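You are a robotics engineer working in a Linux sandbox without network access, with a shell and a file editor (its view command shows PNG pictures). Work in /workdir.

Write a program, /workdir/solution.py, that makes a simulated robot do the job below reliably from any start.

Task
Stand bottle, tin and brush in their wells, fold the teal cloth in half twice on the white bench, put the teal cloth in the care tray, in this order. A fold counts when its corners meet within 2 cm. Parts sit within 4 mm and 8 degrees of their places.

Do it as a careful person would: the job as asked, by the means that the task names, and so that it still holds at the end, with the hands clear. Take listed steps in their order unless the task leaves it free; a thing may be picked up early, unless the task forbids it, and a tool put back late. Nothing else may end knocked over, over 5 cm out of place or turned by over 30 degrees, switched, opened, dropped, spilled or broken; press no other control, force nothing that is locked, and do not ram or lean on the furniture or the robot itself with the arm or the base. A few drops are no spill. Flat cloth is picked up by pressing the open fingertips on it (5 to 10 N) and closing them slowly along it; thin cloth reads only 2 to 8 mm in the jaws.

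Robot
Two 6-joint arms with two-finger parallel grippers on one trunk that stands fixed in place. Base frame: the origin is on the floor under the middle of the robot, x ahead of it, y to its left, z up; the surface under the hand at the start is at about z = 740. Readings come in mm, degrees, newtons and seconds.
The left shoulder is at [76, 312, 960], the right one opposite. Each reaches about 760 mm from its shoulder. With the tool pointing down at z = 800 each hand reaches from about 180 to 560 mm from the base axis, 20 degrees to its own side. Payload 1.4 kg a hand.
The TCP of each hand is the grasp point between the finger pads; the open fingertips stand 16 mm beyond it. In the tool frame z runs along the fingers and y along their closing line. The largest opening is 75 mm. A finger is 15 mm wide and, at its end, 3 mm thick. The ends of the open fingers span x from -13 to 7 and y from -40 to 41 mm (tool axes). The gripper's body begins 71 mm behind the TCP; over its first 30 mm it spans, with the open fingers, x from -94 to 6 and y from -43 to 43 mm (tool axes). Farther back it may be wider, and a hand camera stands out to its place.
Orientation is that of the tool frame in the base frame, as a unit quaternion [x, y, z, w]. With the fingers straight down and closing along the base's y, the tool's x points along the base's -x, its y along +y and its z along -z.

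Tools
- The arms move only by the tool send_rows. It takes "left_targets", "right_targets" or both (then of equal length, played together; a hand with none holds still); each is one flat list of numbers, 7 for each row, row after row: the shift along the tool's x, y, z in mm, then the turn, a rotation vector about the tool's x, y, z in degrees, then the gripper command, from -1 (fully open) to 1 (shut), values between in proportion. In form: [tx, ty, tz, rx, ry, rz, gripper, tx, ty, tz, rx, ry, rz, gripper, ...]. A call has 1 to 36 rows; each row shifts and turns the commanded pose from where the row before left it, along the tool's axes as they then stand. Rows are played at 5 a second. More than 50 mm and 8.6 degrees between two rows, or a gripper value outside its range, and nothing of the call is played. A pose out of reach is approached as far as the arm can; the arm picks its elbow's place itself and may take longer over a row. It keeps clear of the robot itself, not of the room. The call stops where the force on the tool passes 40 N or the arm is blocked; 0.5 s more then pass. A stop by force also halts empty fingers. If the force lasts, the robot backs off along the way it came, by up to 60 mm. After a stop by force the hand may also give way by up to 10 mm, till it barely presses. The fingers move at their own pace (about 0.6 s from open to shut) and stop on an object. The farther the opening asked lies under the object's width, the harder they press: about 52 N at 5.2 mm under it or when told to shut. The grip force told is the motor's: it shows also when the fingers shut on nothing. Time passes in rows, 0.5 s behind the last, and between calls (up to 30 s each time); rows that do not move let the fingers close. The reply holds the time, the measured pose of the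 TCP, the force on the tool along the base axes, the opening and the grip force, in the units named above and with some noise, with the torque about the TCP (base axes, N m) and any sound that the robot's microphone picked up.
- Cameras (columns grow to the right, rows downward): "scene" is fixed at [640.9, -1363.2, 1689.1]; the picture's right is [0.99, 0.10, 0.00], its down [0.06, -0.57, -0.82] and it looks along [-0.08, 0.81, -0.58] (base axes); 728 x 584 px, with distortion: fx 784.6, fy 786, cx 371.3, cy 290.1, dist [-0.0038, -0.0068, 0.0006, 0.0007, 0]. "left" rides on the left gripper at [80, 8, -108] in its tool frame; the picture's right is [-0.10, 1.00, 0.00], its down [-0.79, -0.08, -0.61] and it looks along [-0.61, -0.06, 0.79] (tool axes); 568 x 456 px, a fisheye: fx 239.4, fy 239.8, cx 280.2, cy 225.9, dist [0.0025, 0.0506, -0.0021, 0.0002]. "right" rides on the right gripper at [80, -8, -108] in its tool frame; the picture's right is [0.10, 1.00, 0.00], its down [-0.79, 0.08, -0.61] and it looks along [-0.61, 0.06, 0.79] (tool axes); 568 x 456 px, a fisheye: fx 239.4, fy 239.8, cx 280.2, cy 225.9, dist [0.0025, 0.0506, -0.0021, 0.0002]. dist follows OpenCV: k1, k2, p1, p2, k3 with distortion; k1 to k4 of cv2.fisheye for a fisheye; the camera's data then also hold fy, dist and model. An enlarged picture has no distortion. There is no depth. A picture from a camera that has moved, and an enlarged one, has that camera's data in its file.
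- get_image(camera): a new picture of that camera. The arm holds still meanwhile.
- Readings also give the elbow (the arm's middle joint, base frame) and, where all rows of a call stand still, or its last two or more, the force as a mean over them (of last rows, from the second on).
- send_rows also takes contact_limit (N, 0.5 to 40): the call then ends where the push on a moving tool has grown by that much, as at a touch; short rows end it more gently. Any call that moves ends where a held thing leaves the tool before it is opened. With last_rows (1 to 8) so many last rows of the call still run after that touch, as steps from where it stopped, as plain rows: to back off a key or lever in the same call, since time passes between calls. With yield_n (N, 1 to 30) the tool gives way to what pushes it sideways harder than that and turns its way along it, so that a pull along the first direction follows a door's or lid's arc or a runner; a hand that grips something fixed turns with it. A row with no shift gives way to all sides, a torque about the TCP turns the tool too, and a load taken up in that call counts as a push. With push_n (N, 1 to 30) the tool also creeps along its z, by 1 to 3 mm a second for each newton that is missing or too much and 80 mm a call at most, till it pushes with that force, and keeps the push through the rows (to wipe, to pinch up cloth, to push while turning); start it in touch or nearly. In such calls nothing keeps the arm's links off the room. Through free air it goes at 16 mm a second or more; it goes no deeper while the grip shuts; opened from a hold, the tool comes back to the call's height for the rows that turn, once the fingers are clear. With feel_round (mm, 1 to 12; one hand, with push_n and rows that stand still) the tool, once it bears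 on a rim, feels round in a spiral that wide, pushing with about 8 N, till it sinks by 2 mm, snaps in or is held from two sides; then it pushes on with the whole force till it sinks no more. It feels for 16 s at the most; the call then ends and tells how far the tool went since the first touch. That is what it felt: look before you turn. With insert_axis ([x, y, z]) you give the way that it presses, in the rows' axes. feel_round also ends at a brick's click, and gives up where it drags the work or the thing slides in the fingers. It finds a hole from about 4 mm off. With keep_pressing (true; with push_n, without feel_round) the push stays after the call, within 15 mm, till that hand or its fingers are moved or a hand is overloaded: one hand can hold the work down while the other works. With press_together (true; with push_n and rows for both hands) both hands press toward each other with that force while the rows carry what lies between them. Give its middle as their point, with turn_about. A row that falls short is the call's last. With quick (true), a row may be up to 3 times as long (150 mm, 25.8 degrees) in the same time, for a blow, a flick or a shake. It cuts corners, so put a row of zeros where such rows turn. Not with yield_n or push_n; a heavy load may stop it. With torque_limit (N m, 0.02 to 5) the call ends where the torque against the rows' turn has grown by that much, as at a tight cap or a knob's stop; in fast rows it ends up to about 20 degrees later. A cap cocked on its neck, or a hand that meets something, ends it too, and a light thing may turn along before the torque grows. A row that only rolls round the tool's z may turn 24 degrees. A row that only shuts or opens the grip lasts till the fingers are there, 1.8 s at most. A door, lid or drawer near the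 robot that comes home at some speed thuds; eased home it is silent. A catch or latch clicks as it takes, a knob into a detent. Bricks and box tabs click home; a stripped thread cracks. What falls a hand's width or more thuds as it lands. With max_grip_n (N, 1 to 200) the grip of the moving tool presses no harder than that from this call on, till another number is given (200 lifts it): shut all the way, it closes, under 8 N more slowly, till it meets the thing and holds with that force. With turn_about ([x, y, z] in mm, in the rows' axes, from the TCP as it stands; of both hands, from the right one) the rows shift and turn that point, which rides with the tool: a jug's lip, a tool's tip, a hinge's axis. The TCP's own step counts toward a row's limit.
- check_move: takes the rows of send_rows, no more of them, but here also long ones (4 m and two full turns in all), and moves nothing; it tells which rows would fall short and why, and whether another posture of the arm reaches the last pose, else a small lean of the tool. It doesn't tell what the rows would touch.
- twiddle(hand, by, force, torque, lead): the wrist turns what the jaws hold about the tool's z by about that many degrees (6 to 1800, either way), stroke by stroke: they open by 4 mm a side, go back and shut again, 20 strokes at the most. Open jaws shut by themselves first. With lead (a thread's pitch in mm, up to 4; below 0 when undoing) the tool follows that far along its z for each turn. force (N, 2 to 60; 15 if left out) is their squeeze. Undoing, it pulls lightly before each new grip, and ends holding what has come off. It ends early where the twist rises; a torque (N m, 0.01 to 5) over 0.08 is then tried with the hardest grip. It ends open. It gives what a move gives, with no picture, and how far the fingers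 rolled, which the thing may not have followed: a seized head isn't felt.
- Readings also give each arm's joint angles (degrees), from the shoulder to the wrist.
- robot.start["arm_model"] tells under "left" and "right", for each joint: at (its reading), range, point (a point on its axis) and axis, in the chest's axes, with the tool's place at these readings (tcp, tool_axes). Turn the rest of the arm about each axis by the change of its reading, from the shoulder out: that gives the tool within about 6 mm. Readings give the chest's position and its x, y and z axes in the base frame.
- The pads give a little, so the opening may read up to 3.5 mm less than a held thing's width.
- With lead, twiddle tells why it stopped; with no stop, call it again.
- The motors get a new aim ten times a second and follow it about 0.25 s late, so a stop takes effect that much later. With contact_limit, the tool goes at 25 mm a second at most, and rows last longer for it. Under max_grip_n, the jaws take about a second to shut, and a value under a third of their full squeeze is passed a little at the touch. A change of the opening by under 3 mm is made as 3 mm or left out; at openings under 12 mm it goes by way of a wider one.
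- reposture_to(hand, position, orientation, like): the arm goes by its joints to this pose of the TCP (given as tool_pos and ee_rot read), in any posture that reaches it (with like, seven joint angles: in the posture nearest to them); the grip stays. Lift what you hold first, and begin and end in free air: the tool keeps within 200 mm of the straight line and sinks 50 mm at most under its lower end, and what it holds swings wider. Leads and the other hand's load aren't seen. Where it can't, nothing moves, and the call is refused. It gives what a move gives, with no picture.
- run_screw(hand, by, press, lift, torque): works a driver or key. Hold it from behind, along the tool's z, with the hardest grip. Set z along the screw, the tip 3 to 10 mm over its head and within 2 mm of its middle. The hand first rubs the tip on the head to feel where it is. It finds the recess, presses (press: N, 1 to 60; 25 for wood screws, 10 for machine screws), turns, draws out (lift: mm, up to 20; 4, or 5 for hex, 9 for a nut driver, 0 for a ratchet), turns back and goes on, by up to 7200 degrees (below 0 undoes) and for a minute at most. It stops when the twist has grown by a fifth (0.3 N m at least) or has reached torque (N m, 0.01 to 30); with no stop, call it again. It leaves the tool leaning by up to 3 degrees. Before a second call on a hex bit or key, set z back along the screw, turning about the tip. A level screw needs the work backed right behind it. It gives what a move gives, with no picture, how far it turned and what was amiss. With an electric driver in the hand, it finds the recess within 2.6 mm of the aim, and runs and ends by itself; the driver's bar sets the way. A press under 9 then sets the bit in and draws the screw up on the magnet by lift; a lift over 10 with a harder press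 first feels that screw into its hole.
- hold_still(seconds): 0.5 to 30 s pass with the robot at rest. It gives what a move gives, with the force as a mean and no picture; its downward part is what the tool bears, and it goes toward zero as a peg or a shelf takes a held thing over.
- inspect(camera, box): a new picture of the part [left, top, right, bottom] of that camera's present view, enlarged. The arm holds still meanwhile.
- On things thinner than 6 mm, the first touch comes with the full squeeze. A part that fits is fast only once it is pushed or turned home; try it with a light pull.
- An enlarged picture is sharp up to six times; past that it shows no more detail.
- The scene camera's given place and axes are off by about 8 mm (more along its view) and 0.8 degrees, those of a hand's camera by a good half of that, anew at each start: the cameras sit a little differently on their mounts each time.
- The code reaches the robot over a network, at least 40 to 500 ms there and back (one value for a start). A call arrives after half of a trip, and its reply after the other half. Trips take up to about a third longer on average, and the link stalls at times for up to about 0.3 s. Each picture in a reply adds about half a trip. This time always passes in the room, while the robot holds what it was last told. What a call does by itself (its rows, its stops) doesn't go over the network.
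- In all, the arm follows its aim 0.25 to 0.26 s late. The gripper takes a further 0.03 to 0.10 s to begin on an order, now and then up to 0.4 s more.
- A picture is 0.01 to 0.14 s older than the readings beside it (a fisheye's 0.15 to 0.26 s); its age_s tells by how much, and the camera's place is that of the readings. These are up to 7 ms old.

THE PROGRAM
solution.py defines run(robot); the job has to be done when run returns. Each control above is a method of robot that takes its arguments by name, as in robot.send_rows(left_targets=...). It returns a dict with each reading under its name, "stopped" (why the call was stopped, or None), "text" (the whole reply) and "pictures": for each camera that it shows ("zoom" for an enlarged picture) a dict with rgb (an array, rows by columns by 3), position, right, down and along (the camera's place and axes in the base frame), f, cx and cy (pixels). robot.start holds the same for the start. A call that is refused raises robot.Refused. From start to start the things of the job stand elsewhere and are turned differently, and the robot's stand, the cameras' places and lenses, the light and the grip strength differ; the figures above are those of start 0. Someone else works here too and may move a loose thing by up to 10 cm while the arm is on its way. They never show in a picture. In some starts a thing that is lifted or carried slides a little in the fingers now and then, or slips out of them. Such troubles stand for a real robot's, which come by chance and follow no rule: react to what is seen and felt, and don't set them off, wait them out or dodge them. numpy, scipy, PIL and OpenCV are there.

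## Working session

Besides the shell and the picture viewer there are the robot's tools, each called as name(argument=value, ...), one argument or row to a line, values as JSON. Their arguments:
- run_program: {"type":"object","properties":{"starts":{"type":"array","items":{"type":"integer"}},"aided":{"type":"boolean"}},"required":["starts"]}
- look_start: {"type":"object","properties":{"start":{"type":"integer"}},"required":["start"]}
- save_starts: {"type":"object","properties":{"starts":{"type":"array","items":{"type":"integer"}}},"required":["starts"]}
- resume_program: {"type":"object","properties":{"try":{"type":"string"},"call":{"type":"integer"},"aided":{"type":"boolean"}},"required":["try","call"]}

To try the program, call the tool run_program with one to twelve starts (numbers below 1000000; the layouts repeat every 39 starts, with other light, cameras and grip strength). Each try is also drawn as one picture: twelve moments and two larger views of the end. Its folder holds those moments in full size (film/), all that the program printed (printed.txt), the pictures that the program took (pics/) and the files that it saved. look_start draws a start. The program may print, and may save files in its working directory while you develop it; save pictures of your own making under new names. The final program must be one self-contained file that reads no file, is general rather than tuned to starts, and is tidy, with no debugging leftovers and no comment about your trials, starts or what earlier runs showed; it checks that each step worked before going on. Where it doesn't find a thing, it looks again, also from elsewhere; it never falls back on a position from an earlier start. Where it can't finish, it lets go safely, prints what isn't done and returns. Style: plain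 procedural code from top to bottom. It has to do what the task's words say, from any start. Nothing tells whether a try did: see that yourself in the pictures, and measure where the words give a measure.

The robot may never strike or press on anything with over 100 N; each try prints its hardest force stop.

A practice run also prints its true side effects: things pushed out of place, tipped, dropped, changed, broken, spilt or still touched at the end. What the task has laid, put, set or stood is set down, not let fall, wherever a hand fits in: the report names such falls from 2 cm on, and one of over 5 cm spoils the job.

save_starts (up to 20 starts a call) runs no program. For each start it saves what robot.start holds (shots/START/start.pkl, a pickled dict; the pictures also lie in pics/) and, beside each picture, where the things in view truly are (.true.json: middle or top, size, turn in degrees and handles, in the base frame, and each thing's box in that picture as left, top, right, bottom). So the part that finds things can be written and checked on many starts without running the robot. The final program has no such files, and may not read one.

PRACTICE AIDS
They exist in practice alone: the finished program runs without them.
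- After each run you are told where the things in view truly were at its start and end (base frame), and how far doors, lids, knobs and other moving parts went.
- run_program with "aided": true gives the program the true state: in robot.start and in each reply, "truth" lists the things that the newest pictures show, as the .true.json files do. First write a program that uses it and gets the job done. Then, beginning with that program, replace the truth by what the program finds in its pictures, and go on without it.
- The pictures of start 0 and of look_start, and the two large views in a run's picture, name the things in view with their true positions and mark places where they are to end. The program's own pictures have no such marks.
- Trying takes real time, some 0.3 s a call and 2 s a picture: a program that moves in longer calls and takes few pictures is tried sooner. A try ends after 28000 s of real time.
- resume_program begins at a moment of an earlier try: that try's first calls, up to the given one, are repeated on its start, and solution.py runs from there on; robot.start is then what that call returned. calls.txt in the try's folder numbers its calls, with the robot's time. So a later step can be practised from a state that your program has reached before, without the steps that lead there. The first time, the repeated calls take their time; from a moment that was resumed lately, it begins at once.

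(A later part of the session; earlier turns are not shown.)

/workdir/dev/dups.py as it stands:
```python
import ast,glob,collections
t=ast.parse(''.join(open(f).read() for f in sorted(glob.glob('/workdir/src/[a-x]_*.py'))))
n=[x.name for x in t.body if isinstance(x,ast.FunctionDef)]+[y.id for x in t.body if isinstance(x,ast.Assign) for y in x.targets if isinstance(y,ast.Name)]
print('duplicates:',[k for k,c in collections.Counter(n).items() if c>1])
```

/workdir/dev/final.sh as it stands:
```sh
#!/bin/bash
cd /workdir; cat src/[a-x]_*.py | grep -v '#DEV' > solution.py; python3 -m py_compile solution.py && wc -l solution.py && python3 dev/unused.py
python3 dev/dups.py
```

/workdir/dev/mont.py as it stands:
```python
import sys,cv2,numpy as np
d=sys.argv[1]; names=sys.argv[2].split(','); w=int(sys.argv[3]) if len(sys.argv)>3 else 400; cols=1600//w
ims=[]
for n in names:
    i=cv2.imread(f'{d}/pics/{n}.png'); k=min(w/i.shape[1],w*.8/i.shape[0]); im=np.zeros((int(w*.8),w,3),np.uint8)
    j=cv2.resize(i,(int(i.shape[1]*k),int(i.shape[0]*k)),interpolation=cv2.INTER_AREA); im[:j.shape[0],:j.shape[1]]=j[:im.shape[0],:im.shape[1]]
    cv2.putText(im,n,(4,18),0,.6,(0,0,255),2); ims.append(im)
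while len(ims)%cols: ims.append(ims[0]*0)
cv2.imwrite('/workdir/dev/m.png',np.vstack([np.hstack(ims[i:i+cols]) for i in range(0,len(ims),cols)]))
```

```bash
cd /workdir && cat src/f_cloth.py | grep -v '#DEV'
```

```text
# ---------------------------------------------------------------- measuring the cloth

def outline_in(cam):
    """The points of the cloth's outline that lie against bare bench, and their inward normals."""
    rim, ok = cloth_rim(cam)
    if len(rim) and 'hand' not in cam:
        for name, pose in S['things'].items():
            ok &= sample(cv2.dilate(covers(cam, name, pose), np.ones((15, 15))), project(cam, rim)) == 0
    return rim[ok], np.cross(UP, rim_tangents(rim))[ok]


def edge_line(outline, guess, inward, half, depth=40.0):
    """The straight edge across from guess, as a point on it and its inward normal; None where it doesn't show."""
    points, normals = outline
    side = np.cross(inward, UP)
    a, d = (points - guess) @ side, (points - guess) @ inward
    near = (np.abs(a) < half) & (np.abs(d) < depth) & (normals @ inward > 0.85)
    if near.sum() < max(4, half / 5):
        return None
    fit = least_squares(lambda x: np.r_[x[0] + x[1] * a[near] - d[near], 8 * x[1]], [np.median(d[near]), 0.0], loss=robust(near.sum())).x
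    return at(guess + fit[0] * inward, CLOTH_LEVEL), unit(inward - fit[1] * side)


def crossing(a, b):
    return at(np.linalg.solve([a[1][:2], b[1][:2]], [a[0] @ a[1], b[0] @ b[1]]), CLOTH_LEVEL)


def corner_near(outline, guess, one, other, half):
    """The corner near guess between the edges that have these inward normals, or None."""
    corner = None
    for half, depth in ((half, 40.0), (11.0, 10.0)):
        lines = [edge_line(outline, guess + b * (half + 1), a, half, depth) for a, b in ((one, other), (other, one))]
        if None in lines:
            break
        corner = guess = crossing(*lines)
    return corner


def spot_cloth(robot, rank):
    """Takes the hands out of the way and looks at the cloth. Gives the enlarged picture, or None."""
    park(robot, SIDES, patch(S['corners'].mean(0), 200), rank)
    rim = cloth_rim(picture(robot, 'scene'))[0]
    return zoom_on(robot, 'scene', rim, 25.0) if len(rim) > 100 else None


def measure_cloth(cam):
    """Finds the corners (near left, near right, far right, far left) of the cloth as it lies. Gives how many of its sides show."""
    rim, outline = cloth_rim(cam)[0], outline_in(cam)
    yaw = wrap(cv2.minAreaRect(rim[:, :2].astype(np.float32))[2], 90)
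    lines, corners, shown = [], [], 0
    for inward in (along(yaw + a) for a in (0, 90, 180, 270)):
        side = np.cross(inward, UP)
        guess = inward * np.percentile(rim @ inward, 3) + side * (np.min(rim @ side) + np.ptp(rim @ side) / 2)
        line = edge_line(outline, guess, inward, np.ptp(rim @ side) / 2 - 15, 25.0)
        lines.append(line or (guess, inward))
        shown += line is not None
    for a, b in zip(lines[-1:] + lines, lines):
        fine = (corner_near(outline, crossing(a, b), a[1], b[1], half) for half in (25.0, 55.0))
        corners.append(next((corner for corner in fine if corner is not None), crossing(a, b)))
    S['corners'], S['cloth_view'] = np.array(corners), cam
    return shown


def cloth_axes():
    """The directions of the cloth's sides: away from the robot, and to the left."""
    c = S['corners']
    yaw = heading(c[2] + c[3] - c[0] - c[1] + np.cross(c[0] + c[3] - c[1] - c[2], UP))
    return along(yaw), along(yaw + 90)


def count_folds(robot):
    """How often the cloth on the bench is folded in half, by its size; None where that fits none of its shapes in any view."""
    for rank in (0, 0, 1, 2, 3):
        cam = spot_cloth(robot, rank)
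        shown = measure_cloth(cam) if cam else 0
        for folds, (shape, least) in enumerate((([1, 1], 3), ([1, 0.5], 3), ([0.5, 0.5], 2))):
            excess = side_lengths(S['corners']) - CLOTH_SIDE * np.tile(shape, 2)
            if shown >= least and excess.min() > -30 and np.sort(excess)[2] < 30 and excess.max() < 60:
                return folds
    return None


def ruffles():
    """The points well inside the folded cloth at which a loose flap showed when it was measured."""
    cam, grid = S['cloth_view'], level_grid(S['corners'].mean(0), (130, 130), 1.0)
    uv = project(cam, grid)
    inside = cv2.erode(sample(cloth_mask(cam).astype(np.uint8), uv) * in_view(cam, uv), np.ones((41, 41))) > 0
    light = np.log(cv2.GaussianBlur(sample(colours(cam)[..., 1], uv), (0, 0), 1.0) + 0.02)
    return grid[inside & (norm(np.stack(np.gradient(light), -1)) > 0.03)]


def bench_edge():
    """How far ahead the bench begins, by the scene camera's last view."""
    cam, nearest = S['scene_view'], min(S['tray'][0] - TRAY_HALF[0], S['corners'][:, 0].min())
    steps = np.arange(nearest - 130, nearest + 12, 2.0)
    grid = np.stack(np.meshgrid(steps, S['tray'][1] + np.arange(-200, 560, 20.0), [BENCH]), -1)[:, :, 0]
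    rise = np.median(gaussian_filter1d(sample(colours(cam).mean(2), project(cam, grid)), 1.5, axis=1, order=1), axis=0)
    return steps[np.argmax(rise)] if rise.max() > 0.025 else nearest


# ---------------------------------------------------------------- handling the cloth

def plies(side):
    """About how many layers of cloth the jaws hold."""
    return width(side) / (1.5 - 0.009 * squeeze(side))


def fingertips(side):
    p, R = where(side)
    return p + R @ [-1.0, 0.0, 16.0]


def tips_at(point, yaw, pitch=0.0, tilt=0.0):
    """The hand's pose with the middle of its fingertips over point and their lowest corners on its level."""
    R = tool(yaw, pitch, tilt)
    return point - R @ [-1.0, 0.0, 16.0] + 6.5 * abs(np.sin(np.radians(pitch))) * UP, R


def pitch_for(side, point, yaw, tilt=0.0, wish=0.0):
    """The pitch nearest to wish with which the fingertips reach a point, else the one that comes nearest to it."""
    best = -np.inf, 0
    for pitch in sorted(range(-20, 47, 2), key=lambda a: abs(a - wish)):
        pose = tips_at(point, yaw, pitch, tilt)
        room = room_at(side, pose)
        best = max(best, (min(room, joints_for(side, *reading_for(side, pose))[0][2] - 43) if room > 0 else room - 50, pitch))
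        if best[0] >= 3:
            break
    return best[1]


def reach_to(side, point, yaw, tilt=0.0, wish=0.0):
    """The hand's pose with the lowest corners of its fingers at point, pitched as its reach asks."""
    pitch = pitch_for(side, point + 4 * along(yaw), yaw, tilt, wish)
    return tips_at(point + np.clip(2.0 * pitch, -7.0, 6.5) * np.cos(np.radians(pitch)) * along(yaw), yaw, pitch, tilt)


def angles_of(R):
    """Yaw, tilt and pitch of a hand with these axes."""
    yaw = wrap(heading(R[:, 1]) - 90)
    return yaw, np.degrees(np.arcsin(R[2, 1])), np.degrees(np.arcsin(R[:, 2] @ along(yaw)))


def carry(robot, tracks, step=16.0, opening=None):
    """Takes the fingertips through their points, each with a yaw and perhaps a tilt and a pitch, which gives way to what their reach asks."""
    rows = {}
    for s in tracks:
        p, R = true_pose(s, S['aim'][s])
        yaw, tilt, pitch = angles_of(R)
        rows[s] = [np.r_[p - tips_at(np.zeros(3), yaw, pitch, tilt)[0], yaw, tilt, pitch]]
    for there in zip(*tracks.values()):
        there = {s: np.r_[(*point, 0.0, 0.0)][:6] for s, point in zip(tracks, there)}
        n = int(max(max(norm((there[s] - rows[s][-1])[:3]) / step, norm((there[s] - rows[s][-1])[3:5]) / 4) for s in tracks)) + 1
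        for s in tracks:
            rows[s] += list(np.linspace(rows[s][-1], there[s], n + 1)[1:])
    goals = {}
    for s in tracks:
        need = np.array([rows[s][0][5]] + [pitch_for(s, row[:3], *row[3:]) for row in rows[s][1:]])
        ease = 3.0 * np.abs(np.subtract.outer(*[np.arange(len(need))] * 2))
        pitches = np.maximum(need - ease, 0).max(1) + np.minimum(need + ease, 0).min(1)
        goals[s] = [tips_at(row[:3], row[3], pitch, row[4]) for row, pitch in zip(rows[s][1:], pitches[1:])]
    move(robot, goals, step=45.0, turn=8.0, opening=opening)
    return {s: poses[-1] for s, poses in goals.items()}


def press(robot, poses, opening, push):
    """Brings the fingertips down on the cloth."""
    set_grip(robot, poses, opening)
    above = {s: raised(pose, 4) for s, pose in poses.items()}
    move(robot, above, step=15)
    settle(robot, above, 0.7, 3)
    wait(robot, poses, 7, push_n=push)


def lift_off(robot, sides, by):
    """Raises hands that have pressed on something."""
    low = {s: reading(s)[0][2] for s in sides}
    for rise in (24, 12, 12, 12, 12):
        down = {s: rise * UP for s in sides if reading(s)[0][2] < low[s] + 6}
        if down:
            nudge(robot, down, step=8)
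    take_up(sides)
    return carry(robot, {s: [(at(fingertips(s), BENCH + by), *angles_of(where(s)[1]))] for s in sides})


def pinch(robot, edges, opening, push, tilt, lead):
    """Presses the fingertips down astride the cloth's edge and closes them along it, the inner one staying where it pins the layers.

    Edges gives for each hand a point of the edge, its inward normal and the hand's yaw. Gives where the fingertips came down."""
    poses = {s: reach_to(s, p + inward * (opening / 2 - 4), yaw, tilt * np.sign(along(yaw + 90) @ inward)) for s, (p, inward, yaw) in edges.items()}
    press(robot, poses, opening, push)
    spots = {s: fingertips(s) for s in edges}
    steps = [*np.linspace(opening, 12, int((opening - 12) / 3.3) + 1)[1:], 0.0]
    play(robot, {s: [(S['aim'][s][0] + inward * ((opening - max(w, 3)) / 2 + lead * k / len(steps)), S['aim'][s][1], grip_for(w))
                     for k, w in enumerate(steps, 1)] for s, (_, inward, _) in edges.items()}, push_n=push)
    for _ in range(2):
        if any(width(s) > 10.5 for s in edges):
            set_grip(robot, edges, 0, 1, push_n=push)
    return spots


def pat(robot, tracks):
    """Takes the fingertips through their points and presses the cloth flat under the last ones."""
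    poses = carry(robot, tracks)
    press(robot, {s: raised(pose, BENCH + 3 - tracks[s][-1][0][2]) for s, pose in poses.items()}, 24, 8)
    lift_off(robot, list(tracks), 55)


def lies_still(robot):
    """Whether the scene camera sees no cloth outside the place where it was measured."""
    before = np.r_[cloth_rim(S['cloth_view'])[0], S['corners']]
    hull = cv2.convexHull(before[:, :2].astype(np.float32))
    depths = np.array([cv2.pointPolygonTest(hull, tuple(p[:2]), True) for p in outline_in(zoom_on(robot, 'scene', before, 60.0))[0]])
    return np.sum(depths < -7) < 25


def outline_round(robot, side, point):
    """The cloth's outline as a hand's camera sees it round a point, also where a sheen makes the cloth pale."""
    cam = picture(robot, side)
    return max((outline_in({**cam, 'teal': teal}) for teal in (TEAL, 0.15)), key=lambda outline: np.sum(norm(outline[0] - point) < 50))


def edge_point(robot, side, point, inward):
    """The point of the cloth's edge that a hand's camera sees across from point, else point itself."""
    line = edge_line(outline_round(robot, side, point), point, inward, 20.0)
    return line[0] if line else point


def hover(robot, edges, opening):
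    """Takes the hands to a little over the edges that they are to pinch. Gives whether they got there and the cloth still lies as measured."""
    set_grip(robot, edges, 75)
    poses = {s: reach_to(s, p + inward * (opening / 2 - 4) + 45 * UP, yaw) for s, (p, inward, yaw) in edges.items()}
    if go_to(robot, poses) and go_to(robot, poses):
        return False
    wait(robot, edges)
    return lies_still(robot)


def take_edges(robot, edges, opening, push, lead, least):
    """Pinches the edges, again where a hand has no more than least layers or has jammed. Gives where each took hold, or None."""
    sides, spots = list(edges), {}
    for tilt in (1.5, 2.3, 0.7):
        spots.update(pinch(robot, edges, opening, push, tilt, lead))
        edges = {s: edge for s, edge in edges.items() if not least < plies(s) < 7.5}
        if not edges:
            return spots
        set_grip(robot, edges, 30, push_n=2)
        lift_off(robot, edges, 45)
        set_grip(robot, edges, 75)
        edges = {s: (p + inward * min((edge_point(robot, s, p, inward) - p) @ inward, 0), inward, yaw) for s, (p, inward, yaw) in edges.items()}
    set_grip(robot, sides, 75)
    lift_off(robot, sides, 60)
    return None


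def slide(robot, points, shift):
    """Presses on the cloth at the first of these points that is in easy reach, and slides it."""
    options = [(s, point) for point in points for s in SIDES]
    side, point = min(options, key=lambda o: max(10, *(abs(pitch_for(o[0], o[1] + d, 0)) for d in (0, shift))))
    pitch = max(pitch_for(side, point + d, 0) for d in (0, shift))
    pose = tips_at(point, 0, pitch)
    go_to(robot, {side: reach_to(side, point + 45 * UP, 0)})
    press(robot, {side: pose}, 50, 5)
    goal = where(side)[0] + shift
    for _ in range(3):
        if (goal - where(side)[0]) @ unit(shift) > 10:
            nudge(robot, {side: at(goal - where(side)[0], 0)}, step=12, push_n=5)
    lift_off(robot, [side], 60)


def lay_ready(robot):
    """Slides the open cloth clear of the tray and the bench's edge, to where both hands reach it. Gives whether it still lies open."""
    for _ in range(3):
        c, edge = S['corners'], bench_edge()
        S['work'] = np.array([max(470, edge + 178), max(130, S['tray'][1] + TRAY_HALF[1] + 232), BENCH])
        shift = np.array([max(max(255, edge + 25) - c[:2, 0].min(), 0), S['work'][1] - c[:, 1].mean(), 0])
        if shift[0] < 10 and abs(shift[1]) < 25:
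            break
        points = [c.mean(0) + unit(shift) * lead + [-back, 0, 0] for lead in (125, 90, 50, 0) for back in (0, 25, 50)]
        slide(robot, points, shift + 3 * unit(shift))
        S['corners'] = c + shift
        if count_folds(robot) != 0:
            return False
    return True


def first_fold(robot):
    """Lays the near corners on the far ones with both hands."""
    opening, inset = 40.0, 10.0
    if not lay_ready(robot):
        return
    ahead, left = cloth_axes()

    def edges_at(corners):
        return {s: (corner - SIGN[s] * inset * left, ahead, heading(ahead) - 90 * SIGN[s]) for s, corner in zip(SIDES, corners)}
    if not hover(robot, edges_at(S['corners']), opening):
        return
    corners = [corner_near(outline_round(robot, s, corner), corner, ahead, -SIGN[s] * left, 22.0) for s, corner in zip(SIDES, S['corners'])]
    corners = [afar if near is None else near for near, afar in zip(corners, S['corners'])]
    if not take_edges(robot, edges_at(corners), opening, 9, 1.5, 1.5):
        return
    half = norm(fingertips('left') - fingertips('right')) / 2 - 0.25
    aside = (fingertips('left') + fingertips('right') - sum(corners)) @ left / 2 - 4
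    lift_off(robot, SIDES, 30)
    start = (fingertips('left') + fingertips('right')) / 2
    end = S['work'] + [-250, 0, 120]
    end[0] = min(end[0], start[0] - 10) if start[0] > 235 else end[0]
    carry(robot, {s: [(p + [0, SIGN[s] * half, 0], -90 * SIGN[s]) for p in (at((start + end) / 2, BENCH + 80), end)] for s in SIDES})
    far = {s: at(end + [255, SIGN[s] * CLOTH_SIDE / 2, 0], CLOTH_LEVEL) for s in SIDES}
    outline = outline_in(zoom_on(robot, 'scene', np.array(list(far.values())), 100.0))
    seen = {s: corner_near(outline, far[s], along(180), along(-90 * SIGN[s]), 35.0) for s in SIDES}
    shifts = [seen[s] - far[s] for s in SIDES if seen[s] is not None] or [np.zeros(3)]
    far = {s: far[s] + shifts[0] if seen[s] is None else seen[s] for s in SIDES}
    S['corners'] = np.array([far['left'] - [170, 0, 0], far['right'] - [170, 0, 0], far['right'], far['left']])

    # The pinched corners trail the fingers by a tail, which is the shorter the more cloth lies spread ahead of them.
    spread = {s: (far[s] - fingertips(s))[0] - 250 if seen[s] is not None else 0.0 for s in SIDES}
    tails = {s: tail - np.clip(spread[s] - 3, 0, 20) for s, tail in zip(SIDES, (36.0, 26.0))}

    def way(points, trailing=True):
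        left = unit(far['left'] - far['right'])
        ahead, middle = np.cross(left, UP), at(far['left'] + far['right'], 2 * BENCH) / 2
        return {s: [(middle + (a - trailing * tails[s]) * ahead + (aside + SIGN[s] * half) * left + h * UP, heading(ahead) - 90 * SIGN[s])
                    for a, h in points] for s in SIDES}
    carry(robot, way([(-155, 130), (-92, 94), (-38, 46)]))
    for s in SIDES:
        seen = corner_near(outline_in(picture(robot, s)), far[s], along(180), along(-90 * SIGN[s]), 18.0)
        far[s] = seen if seen is not None and norm(seen - far[s]) < 25 else far[s]
    settle(robot, carry(robot, way([(-8, 16), (0, 8.5)])), 1.5, 2)
    set_grip(robot, SIDES, 24)

    # The fingers stroke the tails out and press the creases of the pinch flat.
    carry(robot, way([(2, 10), (2, 32)], False), 6.0)
    pat(robot, way([(-21, 32)], False))


def lifts_all(robot, side, point, inward, yaw):
    """Lifts a pinched edge, and lays it back if a layer stays behind. Gives whether all came along."""
    tips = at(fingertips(side), BENCH)
    lift_off(robot, [side], 45)
    carry(robot, {side: [(tips + 30 * inward + 60 * UP, yaw)]})
    rim = cloth_rim(close_up(robot, 'scene', around(point + 40 * inward + 20 * UP, 100)))[0] - point
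    behind = rim[np.abs(rim @ np.cross(inward, UP)) < 15] @ inward
    if np.min(behind, initial=99) > 30:
        return True
    carry(robot, {side: [(tips + 5 * inward + 35 * UP, yaw), (tips - 4 * inward + 9 * UP, yaw)]})
    set_grip(robot, [side], 24)
    carry(robot, {side: [(at(point, BENCH + height) - 12 * inward, yaw) for height in (9, 55)]}, 6.0)
    return False


def second_fold(robot):
    """Lays the right end of the folded cloth on its left end."""
    side, across, opening = 'left', 82.0, 46.0
    ahead, left = cloth_axes()
    yaw, c = heading(ahead), S['corners']
    point = c[2] - across * ahead
    if not hover(robot, {side: (point, left, yaw)}, opening):
        return
    point = edge_point(robot, side, point, left)
    spots = take_edges(robot, {side: (point, left, yaw)}, opening, 10, 10.0, 3.7)
    if not spots or not lifts_all(robot, side, point, left, yaw):
        return
    across = (c[2] - spots[side]) @ ahead
    drag = max(c[3][1] - max(185, S['tray'][1] + TRAY_HALF[1] + 390), 10)
    end = at(c[3] - across * ahead - drag * left, BENCH)
    carry(robot, {side: [(end + y * left + h * UP, yaw) for y, h in ((-280, 55), (-260, 70), (-190, 80))]})

    # The hand's camera tells where the left end has been drawn to.
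    cam, corner = picture(robot, side), end + across * ahead
    seen, line = corner_near(outline_in(cam), corner, -ahead, -left, 30.0), edge_line(outline_in(cam), end, -left, 70.0)
    if seen is not None and line is not None:
        corner, left = on_level(cam, project(cam, seen), BENCH + 9) - 3.5 * ahead, -line[1]
        ahead = np.cross(left, UP)
    end, yaw = at(corner - across * ahead, BENCH), heading(ahead)
    S['corners'] = c + at(end - 86 * left - c.mean(0), 0)

    # A quick, steep landing keeps the loose corners spread; it is aimed short and low by what the arm trails.
    def way(points):
        return {side: [(end + x * ahead + y * left + h * UP, yaw) for x, y, h in points]}
    p, R = carry(robot, way([(0, -119, 68), (-2, -59, 47), (-3, -40.5, 16), (-3, -38, 5)]), 20.0)[side]
    settle(robot, {side: (p + 3 * ahead + 2 * left + 7 * UP, R)}, 1.5, 2)
    set_grip(robot, [side], 24)
    carry(robot, way([(0, -19, 14), (0, -4, 15), (0, 11, 17), (0, 11, 50)]), 6.0)

    # A stroke along the edge runs out what the inner layers have humped up under the corner.
    settle(robot, carry(robot, way([(across - 70, -16, 40), (across - 70, -16, 12.5)])), 1.5, 2)
    carry(robot, way([(across - 20, -16, 12.5)]), 7.0)
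    pat(robot, way([(across - 20, -16, 12.5)]))


def smooth(robot):
    """Strokes out a corner that the second fold has left turned over. Gives whether the cloth then lies folded twice."""
    side = 'left'
    for low in (17, 14, 12):
        rough, c = ruffles(), S['corners']
        if len(rough) < 450:
            break
        ahead, left = cloth_axes()
        near = (c[3] - rough.mean(0)) @ ahead > 55
        corner, inward, yaw = at(c[0 if near else 3], BENCH), ahead if near else -ahead, heading(ahead)
        way = [corner + a * inward - b * left + h * UP for a, b, h in ((163 - 4 * low, 120, low), (89 - 2 * low, 65, low), (25, 20, 27), (15, -5, 33))]
        set_grip(robot, [side], 14)
        go_to(robot, {side: reach_to(side, at(way[0], BENCH + 70), yaw)})
        settle(robot, carry(robot, {side: [(way[0], yaw)]}), 1.5, 2)
        carry(robot, {side: [(p, yaw) for p in way[1:]]}, 7.0)
        carry(robot, {side: [(at(way[-1], BENCH + 70), yaw)]})
        if count_folds(robot) != 2:
            return False
    return True


def stow_way(start):
    """The fingertips' points and tilts from start over the tray's wall and along the middle of the cloth's place."""
    wall = TRAY_HALF[1]
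    aside, gap = (start - in_tray(S['tray'], [-34, wall, 0])) @ rotv([0, 0, S['tray'][2]])[:, :2]
    way = [(0.9, wall + gap - 15, 20, 55), (0.4, wall + gap - 65, 40, 45), (0, wall + 0.3 * gap, 50, 45), (0, wall + 10, 59, 45),
           (0, 40, 59, 45), (0, -20, 54, 45), (0, -64, 44, 45), (0, -64, 17, 45)]
    return [(in_tray(S['tray'], [-34 + part * aside, across, height]), tilt) for part, across, height, tilt in way]


def scoop(robot, side, point, yaw, inward, opening=30.0):
    """Slides the lower finger of the tilted hand under a crease and shuts the jaws on all its layers."""
    R = tool(yaw, 0, 62)
    pose = at(point, BENCH) - 14 * inward - R @ [-1.0, -opening / 2 - 3.5, 16.0], R
    set_grip(robot, [side], opening)
    move(robot, {side: [raised(pose, 40), raised(pose, 6)]})
    settle(robot, {side: raised(pose, 4)}, 0.7, 3)
    nudge(robot, {side: -9 * UP}, step=3)
    nudge(robot, {side: 36 * inward}, step=4)
    p, R = S['aim'][side]
    play(robot, {side: [(p - R[:, 1] * (opening - max(w, 6)) / 2, R, grip_for(w)) for w in (25, 20, 15, 11, 0, 0)]})
    take_up([side])


def stow_cloth(robot):
    """Draws the folded cloth by its last crease over the tray's wall into the tray."""
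    side = 'right'
    if not find_tray(robot):
        return
    crease = (S['corners'][1:3].mean(0) - at(S['tray'], BENCH)) @ along(S['tray'][2] + 90)
    if crease < TRAY_HALF[1]:
        point = at(S['corners'][1:3].mean(0), TRAY_FLOOR + 10) + 30 * along(S['tray'][2] + 90)
        return slide(robot, [point], in_tray(S['tray'], [-34, -62, 14]) - point)
    if not smooth(robot):
        return
    ahead, left = cloth_axes()
    yaw, turn, c = heading(ahead), S['tray'][2], S['corners']
    point = (c[1] + c[2]) / 2

    def merit(skew):
        gap, room = way_gap(side, [tips_at(p, turn - skew, 0, tilt) for p, tilt in [(point + 14 * UP, 62)] + stow_way(point + 20 * left)], 8)
        return min(gap - 14, room - 12, 0) - 0.01 * skew
    skew = max(range(0, 36, 5), key=merit)
    if not hover(robot, {side: (point, left, yaw)}, 30.0):
        return
    scoop(robot, side, edge_point(robot, side, point, left), yaw - skew, left)
    if plies(side) > 2.5:
        carry(robot, {side: [(p, turn - skew, tilt) for p, tilt in stow_way(fingertips(side))]}, 14.0)
    set_grip(robot, [side], 24)
    out = fingertips(side) - 22 * along(turn + 90) + 16 * UP
    carry(robot, {side: [(out, turn - skew, 40), (at(out, BENCH + 90) - 10 * along(turn + 90), turn - skew, 20)]})
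    S['corners'] = S['corners'] + in_tray(S['tray'], [-34, 0, 0]) - at(c.mean(0), BENCH)


def lies_in_tray(robot):
    """Whether the folded cloth lies inside the walls of its place in the tray."""
    for rank in range(2):
        cam = spot_cloth(robot, rank)
        if cam is not None:
            rim = (on_level(cam, project(cam, cloth_rim(cam)[0]), BENCH + 12) - in_tray(S['tray'], [-34, 0, 0])) @ rotv([0, 0, S['tray'][2]])
            if np.abs(rim[:, :2] - [0, 7]).max() < 122 and np.abs(rim[:, 0]).max() < 116 and np.ptp(rim[:, :2], axis=0).min() > 140:
                return True
    return False


def fold_and_stow(robot):
    """Folds the cloth twice and lays it in the tray, measuring it after each step. Gives how many of these steps are done."""
    steps, attempts, done = (first_fold, second_fold, stow_cloth), [0, 0, 0], 0
    folds = count_folds(robot)
    while folds is not None and attempts[folds] < 3:
        done = folds
        steps[folds](robot)
        attempts[folds] += 1
        if folds == 2 and lies_in_tray(robot):
            return 3
        folds = count_folds(robot)
    return done
```

```bash
cd /workdir && dev/final.sh && cp solution.py dev/final_v2.py && grep -n "DEV\|log(" solution.py | head
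```

```text
2222 solution.py
longest 161
{'errors': 9, 'last': 4, 'sightings': 6, 'tips': 3, 'things': 24, 'seated': 4, 'missed': 3, 'aim': 22, 'grip': 10, 'scene_error': 2, 'scene_view': 5, 'tray': 31, 'corners': 26, 'outline': 3, 'clouds': 3, 'cloth_view': 3, 'work': 3, 'to do': 5}
duplicates: []
1350:    light = np.log(cv2.GaussianBlur(colours(cam).mean(2), (0, 0), 0.8) + 0.03)
1782:    light = np.log(cv2.GaussianBlur(sample(colours(cam)[..., 1], uv), (0, 0), 1.0) + 0.02)
```

run_program(
  starts=[2012,2013,2014,2015,2016,2017,2018,2019,2020,2021,2022,2023],
)

```text
start 2012: the program ran to its end; ended at 557 s after 345 calls; force stops 0; side effects: none; picture: runs/091_start2012/film.png
truly, at the start (base frame, mm): polish bottle middle [605.0, 286.0, 797.0], turned -81.0 degrees; wax tin middle [478.0, 248.0, 756.0], turned 78.0 degrees; upholstery brush middle [364.0, 285.0, 758.0], turned -42.0 degrees; teal cloth middle [464.0, -17.0, 741.0], its own corners [[286.0, 159.0, 741.0], [291.0, -184.0, 741.0], [633.0, -186.0, 741.0], [628.0, 157.0, 741.0]], 100% lying open; white bench top [545.0, -15.0, 740.0], turned -90.0 degrees; care tray top [361.0, -325.0, 744.0], turned -90.0 degrees; care tray middle [395.0, -325.0, 752.0], turned -90.0 degrees
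truly, at the end (base frame, mm): polish bottle middle [506.0, -243.0, 801.0], turned -156.0 degrees; wax tin middle [505.0, -303.0, 760.0], turned 109.0 degrees; upholstery brush middle [504.0, -383.0, 762.0], turned -90.0 degrees; teal cloth middle [350.0, -329.0, 749.0], its own corners [[430.0, -242.0, 746.0], [426.0, -242.0, 748.0], [430.0, -254.0, 750.0], [420.0, -241.0, 745.0]], 27% lying open; white bench top [545.0, -15.0, 740.0], turned -90.0 degrees; care tray top [361.0, -325.0, 744.0], turned -90.0 degrees; care tray middle [395.0, -325.0, 752.0], turned -90.0 degrees
The job is done.

start 2013: the program ran to its end; ended at 514 s after 373 calls; force stops 0; side effects: none; picture: runs/091_start2013/film.png
truly, at the start (base frame, mm): polish bottle middle [373.0, 366.0, 797.0], turned 113.0 degrees; wax tin middle [374.0, 463.0, 756.0], turned 133.0 degrees; upholstery brush middle [501.0, 413.0, 758.0], turned -51.0 degrees; teal cloth middle [525.0, 142.0, 741.0], its own corners [[353.0, 324.0, 741.0], [347.0, -20.0, 741.0], [688.0, -32.0, 741.0], [695.0, 311.0, 741.0]], 100% lying open; white bench top [645.0, 135.0, 740.0], turned -90.0 degrees; care tray top [461.0, -175.0, 744.0], turned -90.0 degrees; care tray middle [495.0, -175.0, 752.0], turned -90.0 degrees
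truly, at the end (base frame, mm): polish bottle middle [604.0, -95.0, 801.0], turned 47.0 degrees; wax tin middle [605.0, -152.0, 760.0], turned 87.0 degrees; upholstery brush middle [604.0, -235.0, 762.0], turned -90.0 degrees; teal cloth middle [444.0, -180.0, 750.0], its own corners [[524.0, -98.0, 746.0], [517.0, -95.0, 747.0], [519.0, -99.0, 749.0], [522.0, -97.0, 745.0]], 26% lying open; white bench top [645.0, 135.0, 740.0], turned -90.0 degrees; care tray top [461.0, -175.0, 744.0], turned -90.0 degrees; care tray middle [495.0, -175.0, 752.0], turned -90.0 degrees
The job is done.

start 2014: the program ran to its end; ended at 464 s after 379 calls; force stops 0; side effects: none; picture: runs/091_start2014/film.png
truly, at the start (base frame, mm): polish bottle middle [579.0, 241.0, 797.0], turned -172.0 degrees; wax tin middle [443.0, 270.0, 756.0], turned 71.0 degrees; upholstery brush middle [480.0, 412.0, 758.0], turned -48.0 degrees; teal cloth middle [421.0, -23.0, 741.0], its own corners [[231.0, 140.0, 741.0], [261.0, -202.0, 741.0], [601.0, -179.0, 741.0], [572.0, 163.0, 741.0]], 100% lying open; white bench top [545.0, -15.0, 740.0], turned -90.0 degrees; care tray top [361.0, -325.0, 744.0], turned -90.0 degrees; care tray middle [395.0, -325.0, 752.0], turned -90.0 degrees
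truly, at the end (base frame, mm): polish bottle middle [504.0, -244.0, 801.0], turned 113.0 degrees; wax tin middle [505.0, -303.0, 760.0], turned 49.0 degrees; upholstery brush middle [505.0, -382.0, 762.0], turned -90.0 degrees; teal cloth middle [349.0, -329.0, 749.0], its own corners [[431.0, -246.0, 745.0], [427.0, -243.0, 746.0], [427.0, -251.0, 753.0], [423.0, -245.0, 745.0]], 27% lying open; white bench top [545.0, -15.0, 740.0], turned -90.0 degrees; care tray top [361.0, -325.0, 744.0], turned -90.0 degrees; care tray middle [395.0, -325.0, 752.0], turned -90.0 degrees
The job is done.

start 2015: the program ran to its end; ended at 447 s after 378 calls; force stops 0; side effects: none; picture: runs/091_start2015/film.png
truly, at the start (base frame, mm): polish bottle middle [686.0, 290.0, 797.0], turned -56.0 degrees; wax tin middle [449.0, 472.0, 756.0], turned -9.0 degrees; upholstery brush middle [568.0, 287.0, 758.0], turned -114.0 degrees; teal cloth middle [582.0, 48.0, 741.0], its own corners [[391.0, 210.0, 741.0], [422.0, -132.0, 741.0], [763.0, -108.0, 741.0], [732.0, 234.0, 741.0]], 100% lying open; white bench top [695.0, 35.0, 740.0], turned -90.0 degrees; care tray top [511.0, -275.0, 744.0], turned -90.0 degrees; care tray middle [545.0, -275.0, 752.0], turned -90.0 degrees
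truly, at the end (base frame, mm): polish bottle middle [655.0, -194.0, 801.0], turned -121.0 degrees; wax tin middle [657.0, -252.0, 760.0], turned -47.0 degrees; upholstery brush middle [655.0, -334.0, 762.0], turned -90.0 degrees; teal cloth middle [498.0, -280.0, 749.0], its own corners [[574.0, -194.0, 746.0], [576.0, -193.0, 747.0], [578.0, -202.0, 751.0], [566.0, -193.0, 745.0]], 27% lying open; white bench top [695.0, 35.0, 740.0], turned -90.0 degrees; care tray top [511.0, -275.0, 744.0], turned -90.0 degrees; care tray middle [545.0, -275.0, 752.0], turned -90.0 degrees
The job is done.

start 2016: the program ran to its end; ended at 562 s after 378 calls; force stops 0; side effects: none; picture: runs/091_start2016/film.png
truly, at the start (base frame, mm): polish bottle middle [471.0, 283.0, 797.0], turned 39.0 degrees; wax tin middle [617.0, 320.0, 756.0], turned 163.0 degrees; upholstery brush middle [381.0, 302.0, 758.0], turned 52.0 degrees; teal cloth middle [436.0, 32.0, 741.0], its own corners [[232.0, 177.0, 741.0], [293.0, -161.0, 741.0], [630.0, -107.0, 741.0], [569.0, 230.0, 741.0]], 100% lying open; white bench top [545.0, -15.0, 740.0], turned -90.0 degrees; care tray top [361.0, -325.0, 744.0], turned -90.0 degrees; care tray middle [395.0, -325.0, 752.0], turned -90.0 degrees
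truly, at the end (base frame, mm): polish bottle middle [505.0, -244.0, 801.0], turned -34.0 degrees; wax tin middle [505.0, -303.0, 760.0], turned 153.0 degrees; upholstery brush middle [504.0, -383.0, 762.0], turned -90.0 degrees; teal cloth middle [351.0, -336.0, 750.0], its own corners [[428.0, -252.0, 746.0], [426.0, -248.0, 747.0], [427.0, -255.0, 753.0], [421.0, -250.0, 745.0]], 27% lying open; white bench top [545.0, -15.0, 740.0], turned -90.0 degrees; care tray top [361.0, -325.0, 744.0], turned -90.0 degrees; care tray middle [395.0, -325.0, 752.0], turned -90.0 degrees
The job is done.

start 2017: the program ran to its end; ended at 619 s after 392 calls; force stops 0; side effects: none; picture: runs/091_start2017/film.png
truly, at the start (base frame, mm): polish bottle middle [346.0, 192.0, 797.0], turned 123.0 degrees; wax tin middle [283.0, 331.0, 756.0], turned 102.0 degrees; upholstery brush middle [698.0, 212.0, 758.0], turned -43.0 degrees; teal cloth middle [493.0, -50.0, 741.0], its own corners [[306.0, 116.0, 741.0], [330.0, -227.0, 741.0], [671.0, -210.0, 741.0], [647.0, 133.0, 741.0]], 100% lying open; white bench top [595.0, -65.0, 740.0], turned -90.0 degrees; care tray top [411.0, -375.0, 744.0], turned -90.0 degrees; care tray middle [445.0, -375.0, 752.0], turned -90.0 degrees
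truly, at the end (base frame, mm): polish bottle middle [555.0, -294.0, 801.0], turned 72.0 degrees; wax tin middle [557.0, -352.0, 760.0], turned 90.0 degrees; upholstery brush middle [554.0, -435.0, 762.0], turned -90.0 degrees; teal cloth middle [400.0, -389.0, 749.0], its own corners [[480.0, -305.0, 746.0], [481.0, -305.0, 747.0], [479.0, -311.0, 752.0], [471.0, -304.0, 745.0]], 27% lying open; white bench top [595.0, -65.0, 740.0], turned -90.0 degrees; care tray top [411.0, -375.0, 744.0], turned -90.0 degrees; care tray middle [445.0, -375.0, 752.0], turned -90.0 degrees
The job is done.

start 2018: the program ran to its end; ended at 422 s after 382 calls; force stops 0; side effects: none; picture: runs/091_start2018/film.png
truly, at the start (base frame, mm): polish bottle middle [638.0, 326.0, 797.0], turned -21.0 degrees; wax tin middle [434.0, 273.0, 756.0], turned 40.0 degrees; upholstery brush middle [474.0, 435.0, 758.0], turned -43.0 degrees; teal cloth middle [434.0, 27.0, 741.0], its own corners [[249.0, 195.0, 741.0], [269.0, -148.0, 741.0], [610.0, -135.0, 741.0], [591.0, 208.0, 741.0]], 100% lying open; white bench top [595.0, 35.0, 740.0], turned -90.0 degrees; care tray top [411.0, -275.0, 744.0], turned -90.0 degrees; care tray middle [445.0, -275.0, 752.0], turned -90.0 degrees
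truly, at the end (base frame, mm): polish bottle middle [554.0, -194.0, 801.0], turned -110.0 degrees; wax tin middle [556.0, -252.0, 760.0], turned 27.0 degrees; upholstery brush middle [555.0, -333.0, 762.0], turned 90.0 degrees; teal cloth middle [397.0, -284.0, 749.0], its own corners [[474.0, -199.0, 746.0], [478.0, -200.0, 746.0], [478.0, -206.0, 751.0], [467.0, -198.0, 745.0]], 27% lying open; white bench top [595.0, 35.0, 740.0], turned -90.0 degrees; care tray top [411.0, -275.0, 744.0], turned -90.0 degrees; care tray middle [445.0, -275.0, 752.0], turned -90.0 degrees
The job is done.

start 2019: the program ran to its end; ended at 434 s after 382 calls; force stops 0; side effects: none; picture: runs/091_start2019/film.png
truly, at the start (base frame, mm): polish bottle middle [655.0, 358.0, 797.0], turned 3.0 degrees; wax tin middle [499.0, 308.0, 756.0], turned 168.0 degrees; upholstery brush middle [344.0, 345.0, 758.0], turned 17.0 degrees; teal cloth middle [517.0, 44.0, 741.0], its own corners [[337.0, 218.0, 741.0], [346.0, -125.0, 741.0], [688.0, -123.0, 741.0], [679.0, 220.0, 741.0]], 100% lying open; white bench top [595.0, 35.0, 740.0], turned -90.0 degrees; care tray top [411.0, -275.0, 744.0], turned -90.0 degrees; care tray middle [445.0, -275.0, 752.0], turned -90.0 degrees
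truly, at the end (base frame, mm): polish bottle middle [556.0, -194.0, 801.0], turned -75.0 degrees; wax tin middle [556.0, -252.0, 760.0], turned 154.0 degrees; upholstery brush middle [555.0, -335.0, 762.0], turned 90.0 degrees; teal cloth middle [402.0, -277.0, 749.0], its own corners [[482.0, -193.0, 746.0], [481.0, -192.0, 747.0], [480.0, -199.0, 752.0], [474.0, -192.0, 745.0]], 26% lying open; white bench top [595.0, 35.0, 740.0], turned -90.0 degrees; care tray top [411.0, -275.0, 744.0], turned -90.0 degrees; care tray middle [445.0, -275.0, 752.0], turned -90.0 degrees
The job is done.

start 2020: the program ran to its end; ended at 589 s after 401 calls; force stops 1, the hardest at 40 N; side effects: none; picture: runs/091_start2020/film.png
truly, at the start (base frame, mm): polish bottle middle [504.0, 446.0, 797.0], turned -155.0 degrees; wax tin middle [379.0, 519.0, 756.0], turned 102.0 degrees; upholstery brush middle [320.0, 422.0, 758.0], turned -87.0 degrees; teal cloth middle [465.0, 178.0, 741.0], its own corners [[260.0, 321.0, 741.0], [323.0, -16.0, 741.0], [660.0, 40.0, 741.0], [597.0, 377.0, 741.0]], 100% lying open; white bench top [545.0, 135.0, 740.0], turned -90.0 degrees; care tray top [361.0, -175.0, 744.0], turned -90.0 degrees; care tray middle [395.0, -175.0, 752.0], turned -90.0 degrees
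truly, at the end (base frame, mm): polish bottle middle [506.0, -94.0, 801.0], turned 119.0 degrees; wax tin middle [505.0, -152.0, 760.0], turned 50.0 degrees; upholstery brush middle [505.0, -235.0, 762.0], turned -90.0 degrees; teal cloth middle [353.0, -186.0, 750.0], its own corners [[429.0, -107.0, 746.0], [436.0, -104.0, 746.0], [436.0, -103.0, 751.0], [423.0, -106.0, 745.0]], 26% lying open; white bench top [545.0, 135.0, 740.0], turned -90.0 degrees; care tray top [361.0, -175.0, 744.0], turned -90.0 degrees; care tray middle [395.0, -175.0, 752.0], turned -90.0 degrees
The job is done.

start 2021: the program ran to its end; ended at 541 s after 381 calls; force stops 0; side effects: none; picture: runs/091_start2021/film.png
truly, at the start (base frame, mm): polish bottle middle [495.0, 374.0, 797.0], turned 24.0 degrees; wax tin middle [687.0, 378.0, 756.0], turned -178.0 degrees; upholstery brush middle [445.0, 485.0, 758.0], turned -170.0 degrees; teal cloth middle [541.0, 135.0, 741.0], its own corners [[365.0, 313.0, 741.0], [367.0, -31.0, 741.0], [708.0, -36.0, 741.0], [707.0, 308.0, 741.0]], 100% lying open; white bench top [645.0, 135.0, 740.0], turned -90.0 degrees; care tray top [461.0, -175.0, 744.0], turned -90.0 degrees; care tray middle [495.0, -175.0, 752.0], turned -90.0 degrees
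truly, at the end (base frame, mm): polish bottle middle [604.0, -94.0, 801.0], turned -40.0 degrees; wax tin middle [604.0, -153.0, 760.0], turned 164.0 degrees; upholstery brush middle [604.0, -236.0, 762.0], turned 90.0 degrees; teal cloth middle [452.0, -185.0, 749.0], its own corners [[535.0, -103.0, 746.0], [532.0, -103.0, 748.0], [530.0, -109.0, 750.0], [527.0, -102.0, 745.0]], 26% lying open; white bench top [645.0, 135.0, 740.0], turned -90.0 degrees; care tray top [461.0, -175.0, 744.0], turned -90.0 degrees; care tray middle [495.0, -175.0, 752.0], turned -90.0 degrees
The job is done.

start 2022: the program ran to its end; ended at 474 s after 410 calls; force stops 0; side effects: none; picture: runs/091_start2022/film.png
truly, at the start (base frame, mm): polish bottle middle [585.0, 282.0, 797.0], turned 107.0 degrees; wax tin middle [491.0, 274.0, 756.0], turned -21.0 degrees; upholstery brush middle [372.0, 333.0, 758.0], turned -79.0 degrees; teal cloth middle [577.0, 23.0, 741.0], its own corners [[434.0, 229.0, 741.0], [376.0, -110.0, 741.0], [712.0, -174.0, 741.0], [770.0, 164.0, 741.0]], 100% lying open; white bench top [645.0, -15.0, 740.0], turned -90.0 degrees; care tray top [461.0, -325.0, 744.0], turned -90.0 degrees; care tray middle [495.0, -325.0, 752.0], turned -90.0 degrees
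truly, at the end (base frame, mm): polish bottle middle [604.0, -244.0, 801.0], turned 41.0 degrees; wax tin middle [604.0, -299.0, 760.0], turned -36.0 degrees; upholstery brush middle [603.0, -385.0, 762.0], turned 89.0 degrees; teal cloth middle [448.0, -323.0, 749.0], its own corners [[533.0, -243.0, 746.0], [530.0, -240.0, 747.0], [529.0, -248.0, 752.0], [527.0, -242.0, 745.0]], 26% lying open; white bench top [645.0, -15.0, 740.0], turned -90.0 degrees; care tray top [461.0, -325.0, 744.0], turned -90.0 degrees; care tray middle [495.0, -325.0, 752.0], turned -90.0 degrees
The job is done.

start 2023: the program ran to its end; ended at 453 s after 377 calls; force stops 0; side effects: none; picture: runs/091_start2023/film.png
truly, at the start (base frame, mm): polish bottle middle [292.0, 376.0, 797.0], turned 74.0 degrees; wax tin middle [446.0, 465.0, 756.0], turned -152.0 degrees; upholstery brush middle [643.0, 392.0, 758.0], turned 28.0 degrees; teal cloth middle [419.0, 97.0, 741.0], its own corners [[255.0, 286.0, 741.0], [234.0, -57.0, 741.0], [574.0, -84.0, 741.0], [596.0, 258.0, 741.0]], 100% lying open; white bench top [545.0, 85.0, 740.0], turned -90.0 degrees; care tray top [361.0, -225.0, 744.0], turned -90.0 degrees; care tray middle [395.0, -225.0, 752.0], turned -90.0 degrees
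truly, at the end (base frame, mm): polish bottle middle [504.0, -144.0, 801.0], turned -10.0 degrees; wax tin middle [505.0, -202.0, 760.0], turned 172.0 degrees; upholstery brush middle [504.0, -285.0, 762.0], turned 90.0 degrees; teal cloth middle [354.0, -232.0, 749.0], its own corners [[432.0, -147.0, 746.0], [435.0, -146.0, 747.0], [434.0, -153.0, 752.0], [422.0, -145.0, 745.0]], 27% lying open; white bench top [545.0, 85.0, 740.0], turned -90.0 degrees; care tray top [361.0, -225.0, 744.0], turned -90.0 degrees; care tray middle [395.0, -225.0, 752.0], turned -90.0 degrees
The job is done.
```

```bash
cd /workdir && head -3 runs/091_start2020/calls.txt | cut -c1-300; grep -n -i "force\|stop\|thud\|sound\|slip\|left the" runs/091_start*/calls.txt | cut -c1-260 | head -30; cat runs/091_start2020/printed.txt; ls runs/091_start2020/film
```

```text
1 0.2 s get_image
2 3.7 s send_rows
3 4.0 s get_image
The job is done.
00_0s.png
01_28s.png
02_61s.png
03_83s.png
04_123s.png
05_175s.png
06_239s.png
07_317s.png
08_424s.png
09_488s.png
10_543s.png
11_589s.png
```

View /workdir/runs/091_start2020/film.png

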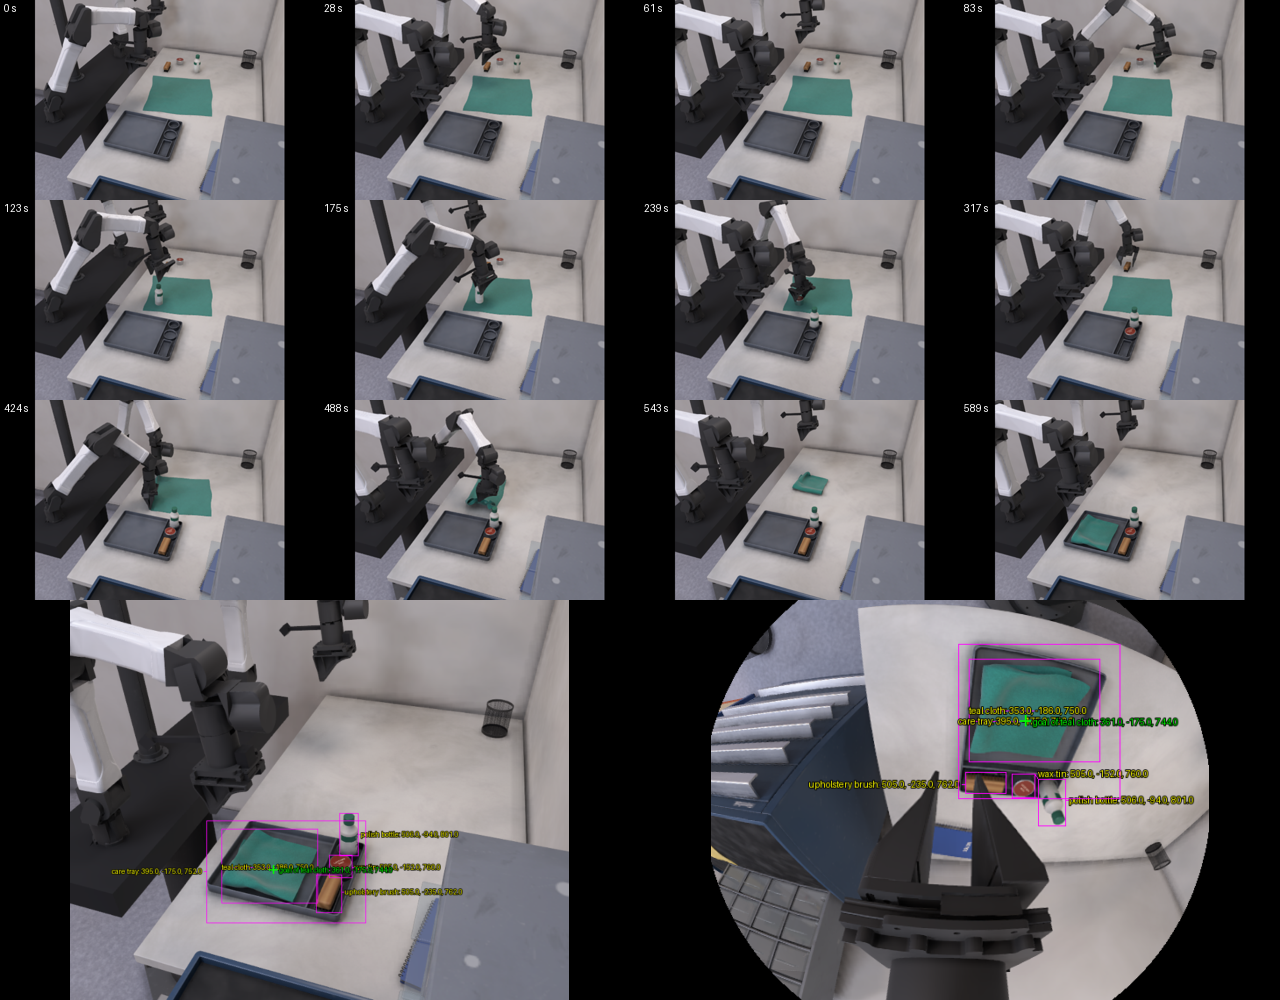

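```bash
cd /workdir && awk '$2>110 && $2<215' runs/091_start2020/calls.txt | tr '\n' ';' | sed 's/send_rows/m/g; s/ s / /g'; echo; ls runs/091_start2020/pics | grep png | sed -n 25,75p | tr '\n' ' '; head -c 600 runs/091_start2020/pics/$(ls runs/091_start2020/pics | grep json | sed -n 40p)
```

```text
78 111.9 m;79 116.2 m;80 117.3 m;81 119.6 m;82 123.5 m;83 124.5 m;84 124.8 get_image;85 125.3 inspect;86 126.8 m;87 127.8 m;88 128.2 get_image;89 128.7 inspect;90 131.1 m;91 132.4 m;92 132.7 inspect;93 134.0 m;94 135.9 m;95 137.6 m;96 139.2 m;97 140.6 m;98 142.3 m;99 142.7 get_image;100 143.1 inspect;101 147.3 m;102 147.6 inspect;103 150.9 m;104 153.1 m;105 157.2 m;106 158.3 m;107 158.7 get_image;108 159.2 inspect;109 160.7 m;110 161.7 m;111 162.1 get_image;112 162.6 inspect;113 164.9 m;114 166.1 m;115 166.5 inspect;116 167.7 m;117 168.8 m;118 170.5 m;119 172.2 m;120 173.2 m;121 173.6 inspect;122 175.4 m;123 177.1 m;124 178.7 m;125 180.3 m;126 181.9 m;127 182.9 m;128 183.2 get_image;129 183.8 inspect;130 184.4 inspect;131 186.0 m;132 187.1 m;133 188.2 m;134 190.4 m;135 192.1 m;136 193.2 m;137 194.7 m;138 197.0 m;139 197.3 get_image;140 197.8 inspect;141 200.9 m;142 201.3 get_image;143 201.9 inspect;144 206.9 m;145 209.9 m;146 210.9 m;147 211.3 get_image;148 211.8 inspect;149 213.5 m;150 214.6 m;151 214.9 get_image;
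054_scene.png 055_zoom.png 060_left.png 061_zoom.png 065_left.png 066_zoom.png 070_zoom.png 077_zoom.png 086_left.png 087_zoom.png 102_right.png 103_zoom.png 106_right.png 107_zoom.png 111_zoom.png 119_right.png 120_zoom.png 123_zoom.png 129_right.png 130_zoom.png 133_right.png 134_zoom.png 138_zoom.png 144_zoom.png 152_right.png 153_zoom.png 154_zoom.png 165_right.png 166_zoom.png 168_scene.png 169_zoom.png 173_left.png 174_zoom.png 178_left.png 179_zoom.png 182_zoom.png 187_zoom.png 195_left.png 196_zoom.png 210_right.png 211_zoom.png 214_right.png 215_zoom.png 218_zoom.png 225_zoom.png 233_right.png 234_zoom.png 235_zoom.png 243_right.png 244_zoom.png 247_scene.png {"position": [320.2, -18.3, 992.6], "right": [-0.831, 0.5543, -0.0454], "down": [0.303, 0.5197, 0.7988], "along": [0.4665, 0.65, -0.5999], "f": 239.4, "cx": 280.2, "cy": 225.9, "fy": 239.8, "dist": [0.0025, 0.0506, -0.0021, 0.0002], "model": "fisheye", "age_s": 0.239}
```

```bash
cd /workdir && python3 dev/mont.py runs/091_start2020 106_right,107_zoom,111_zoom,119_right,120_zoom,123_zoom,129_right,133_right,138_zoom,144_zoom,152_right,165_right 400
```

```text
(no output)
```

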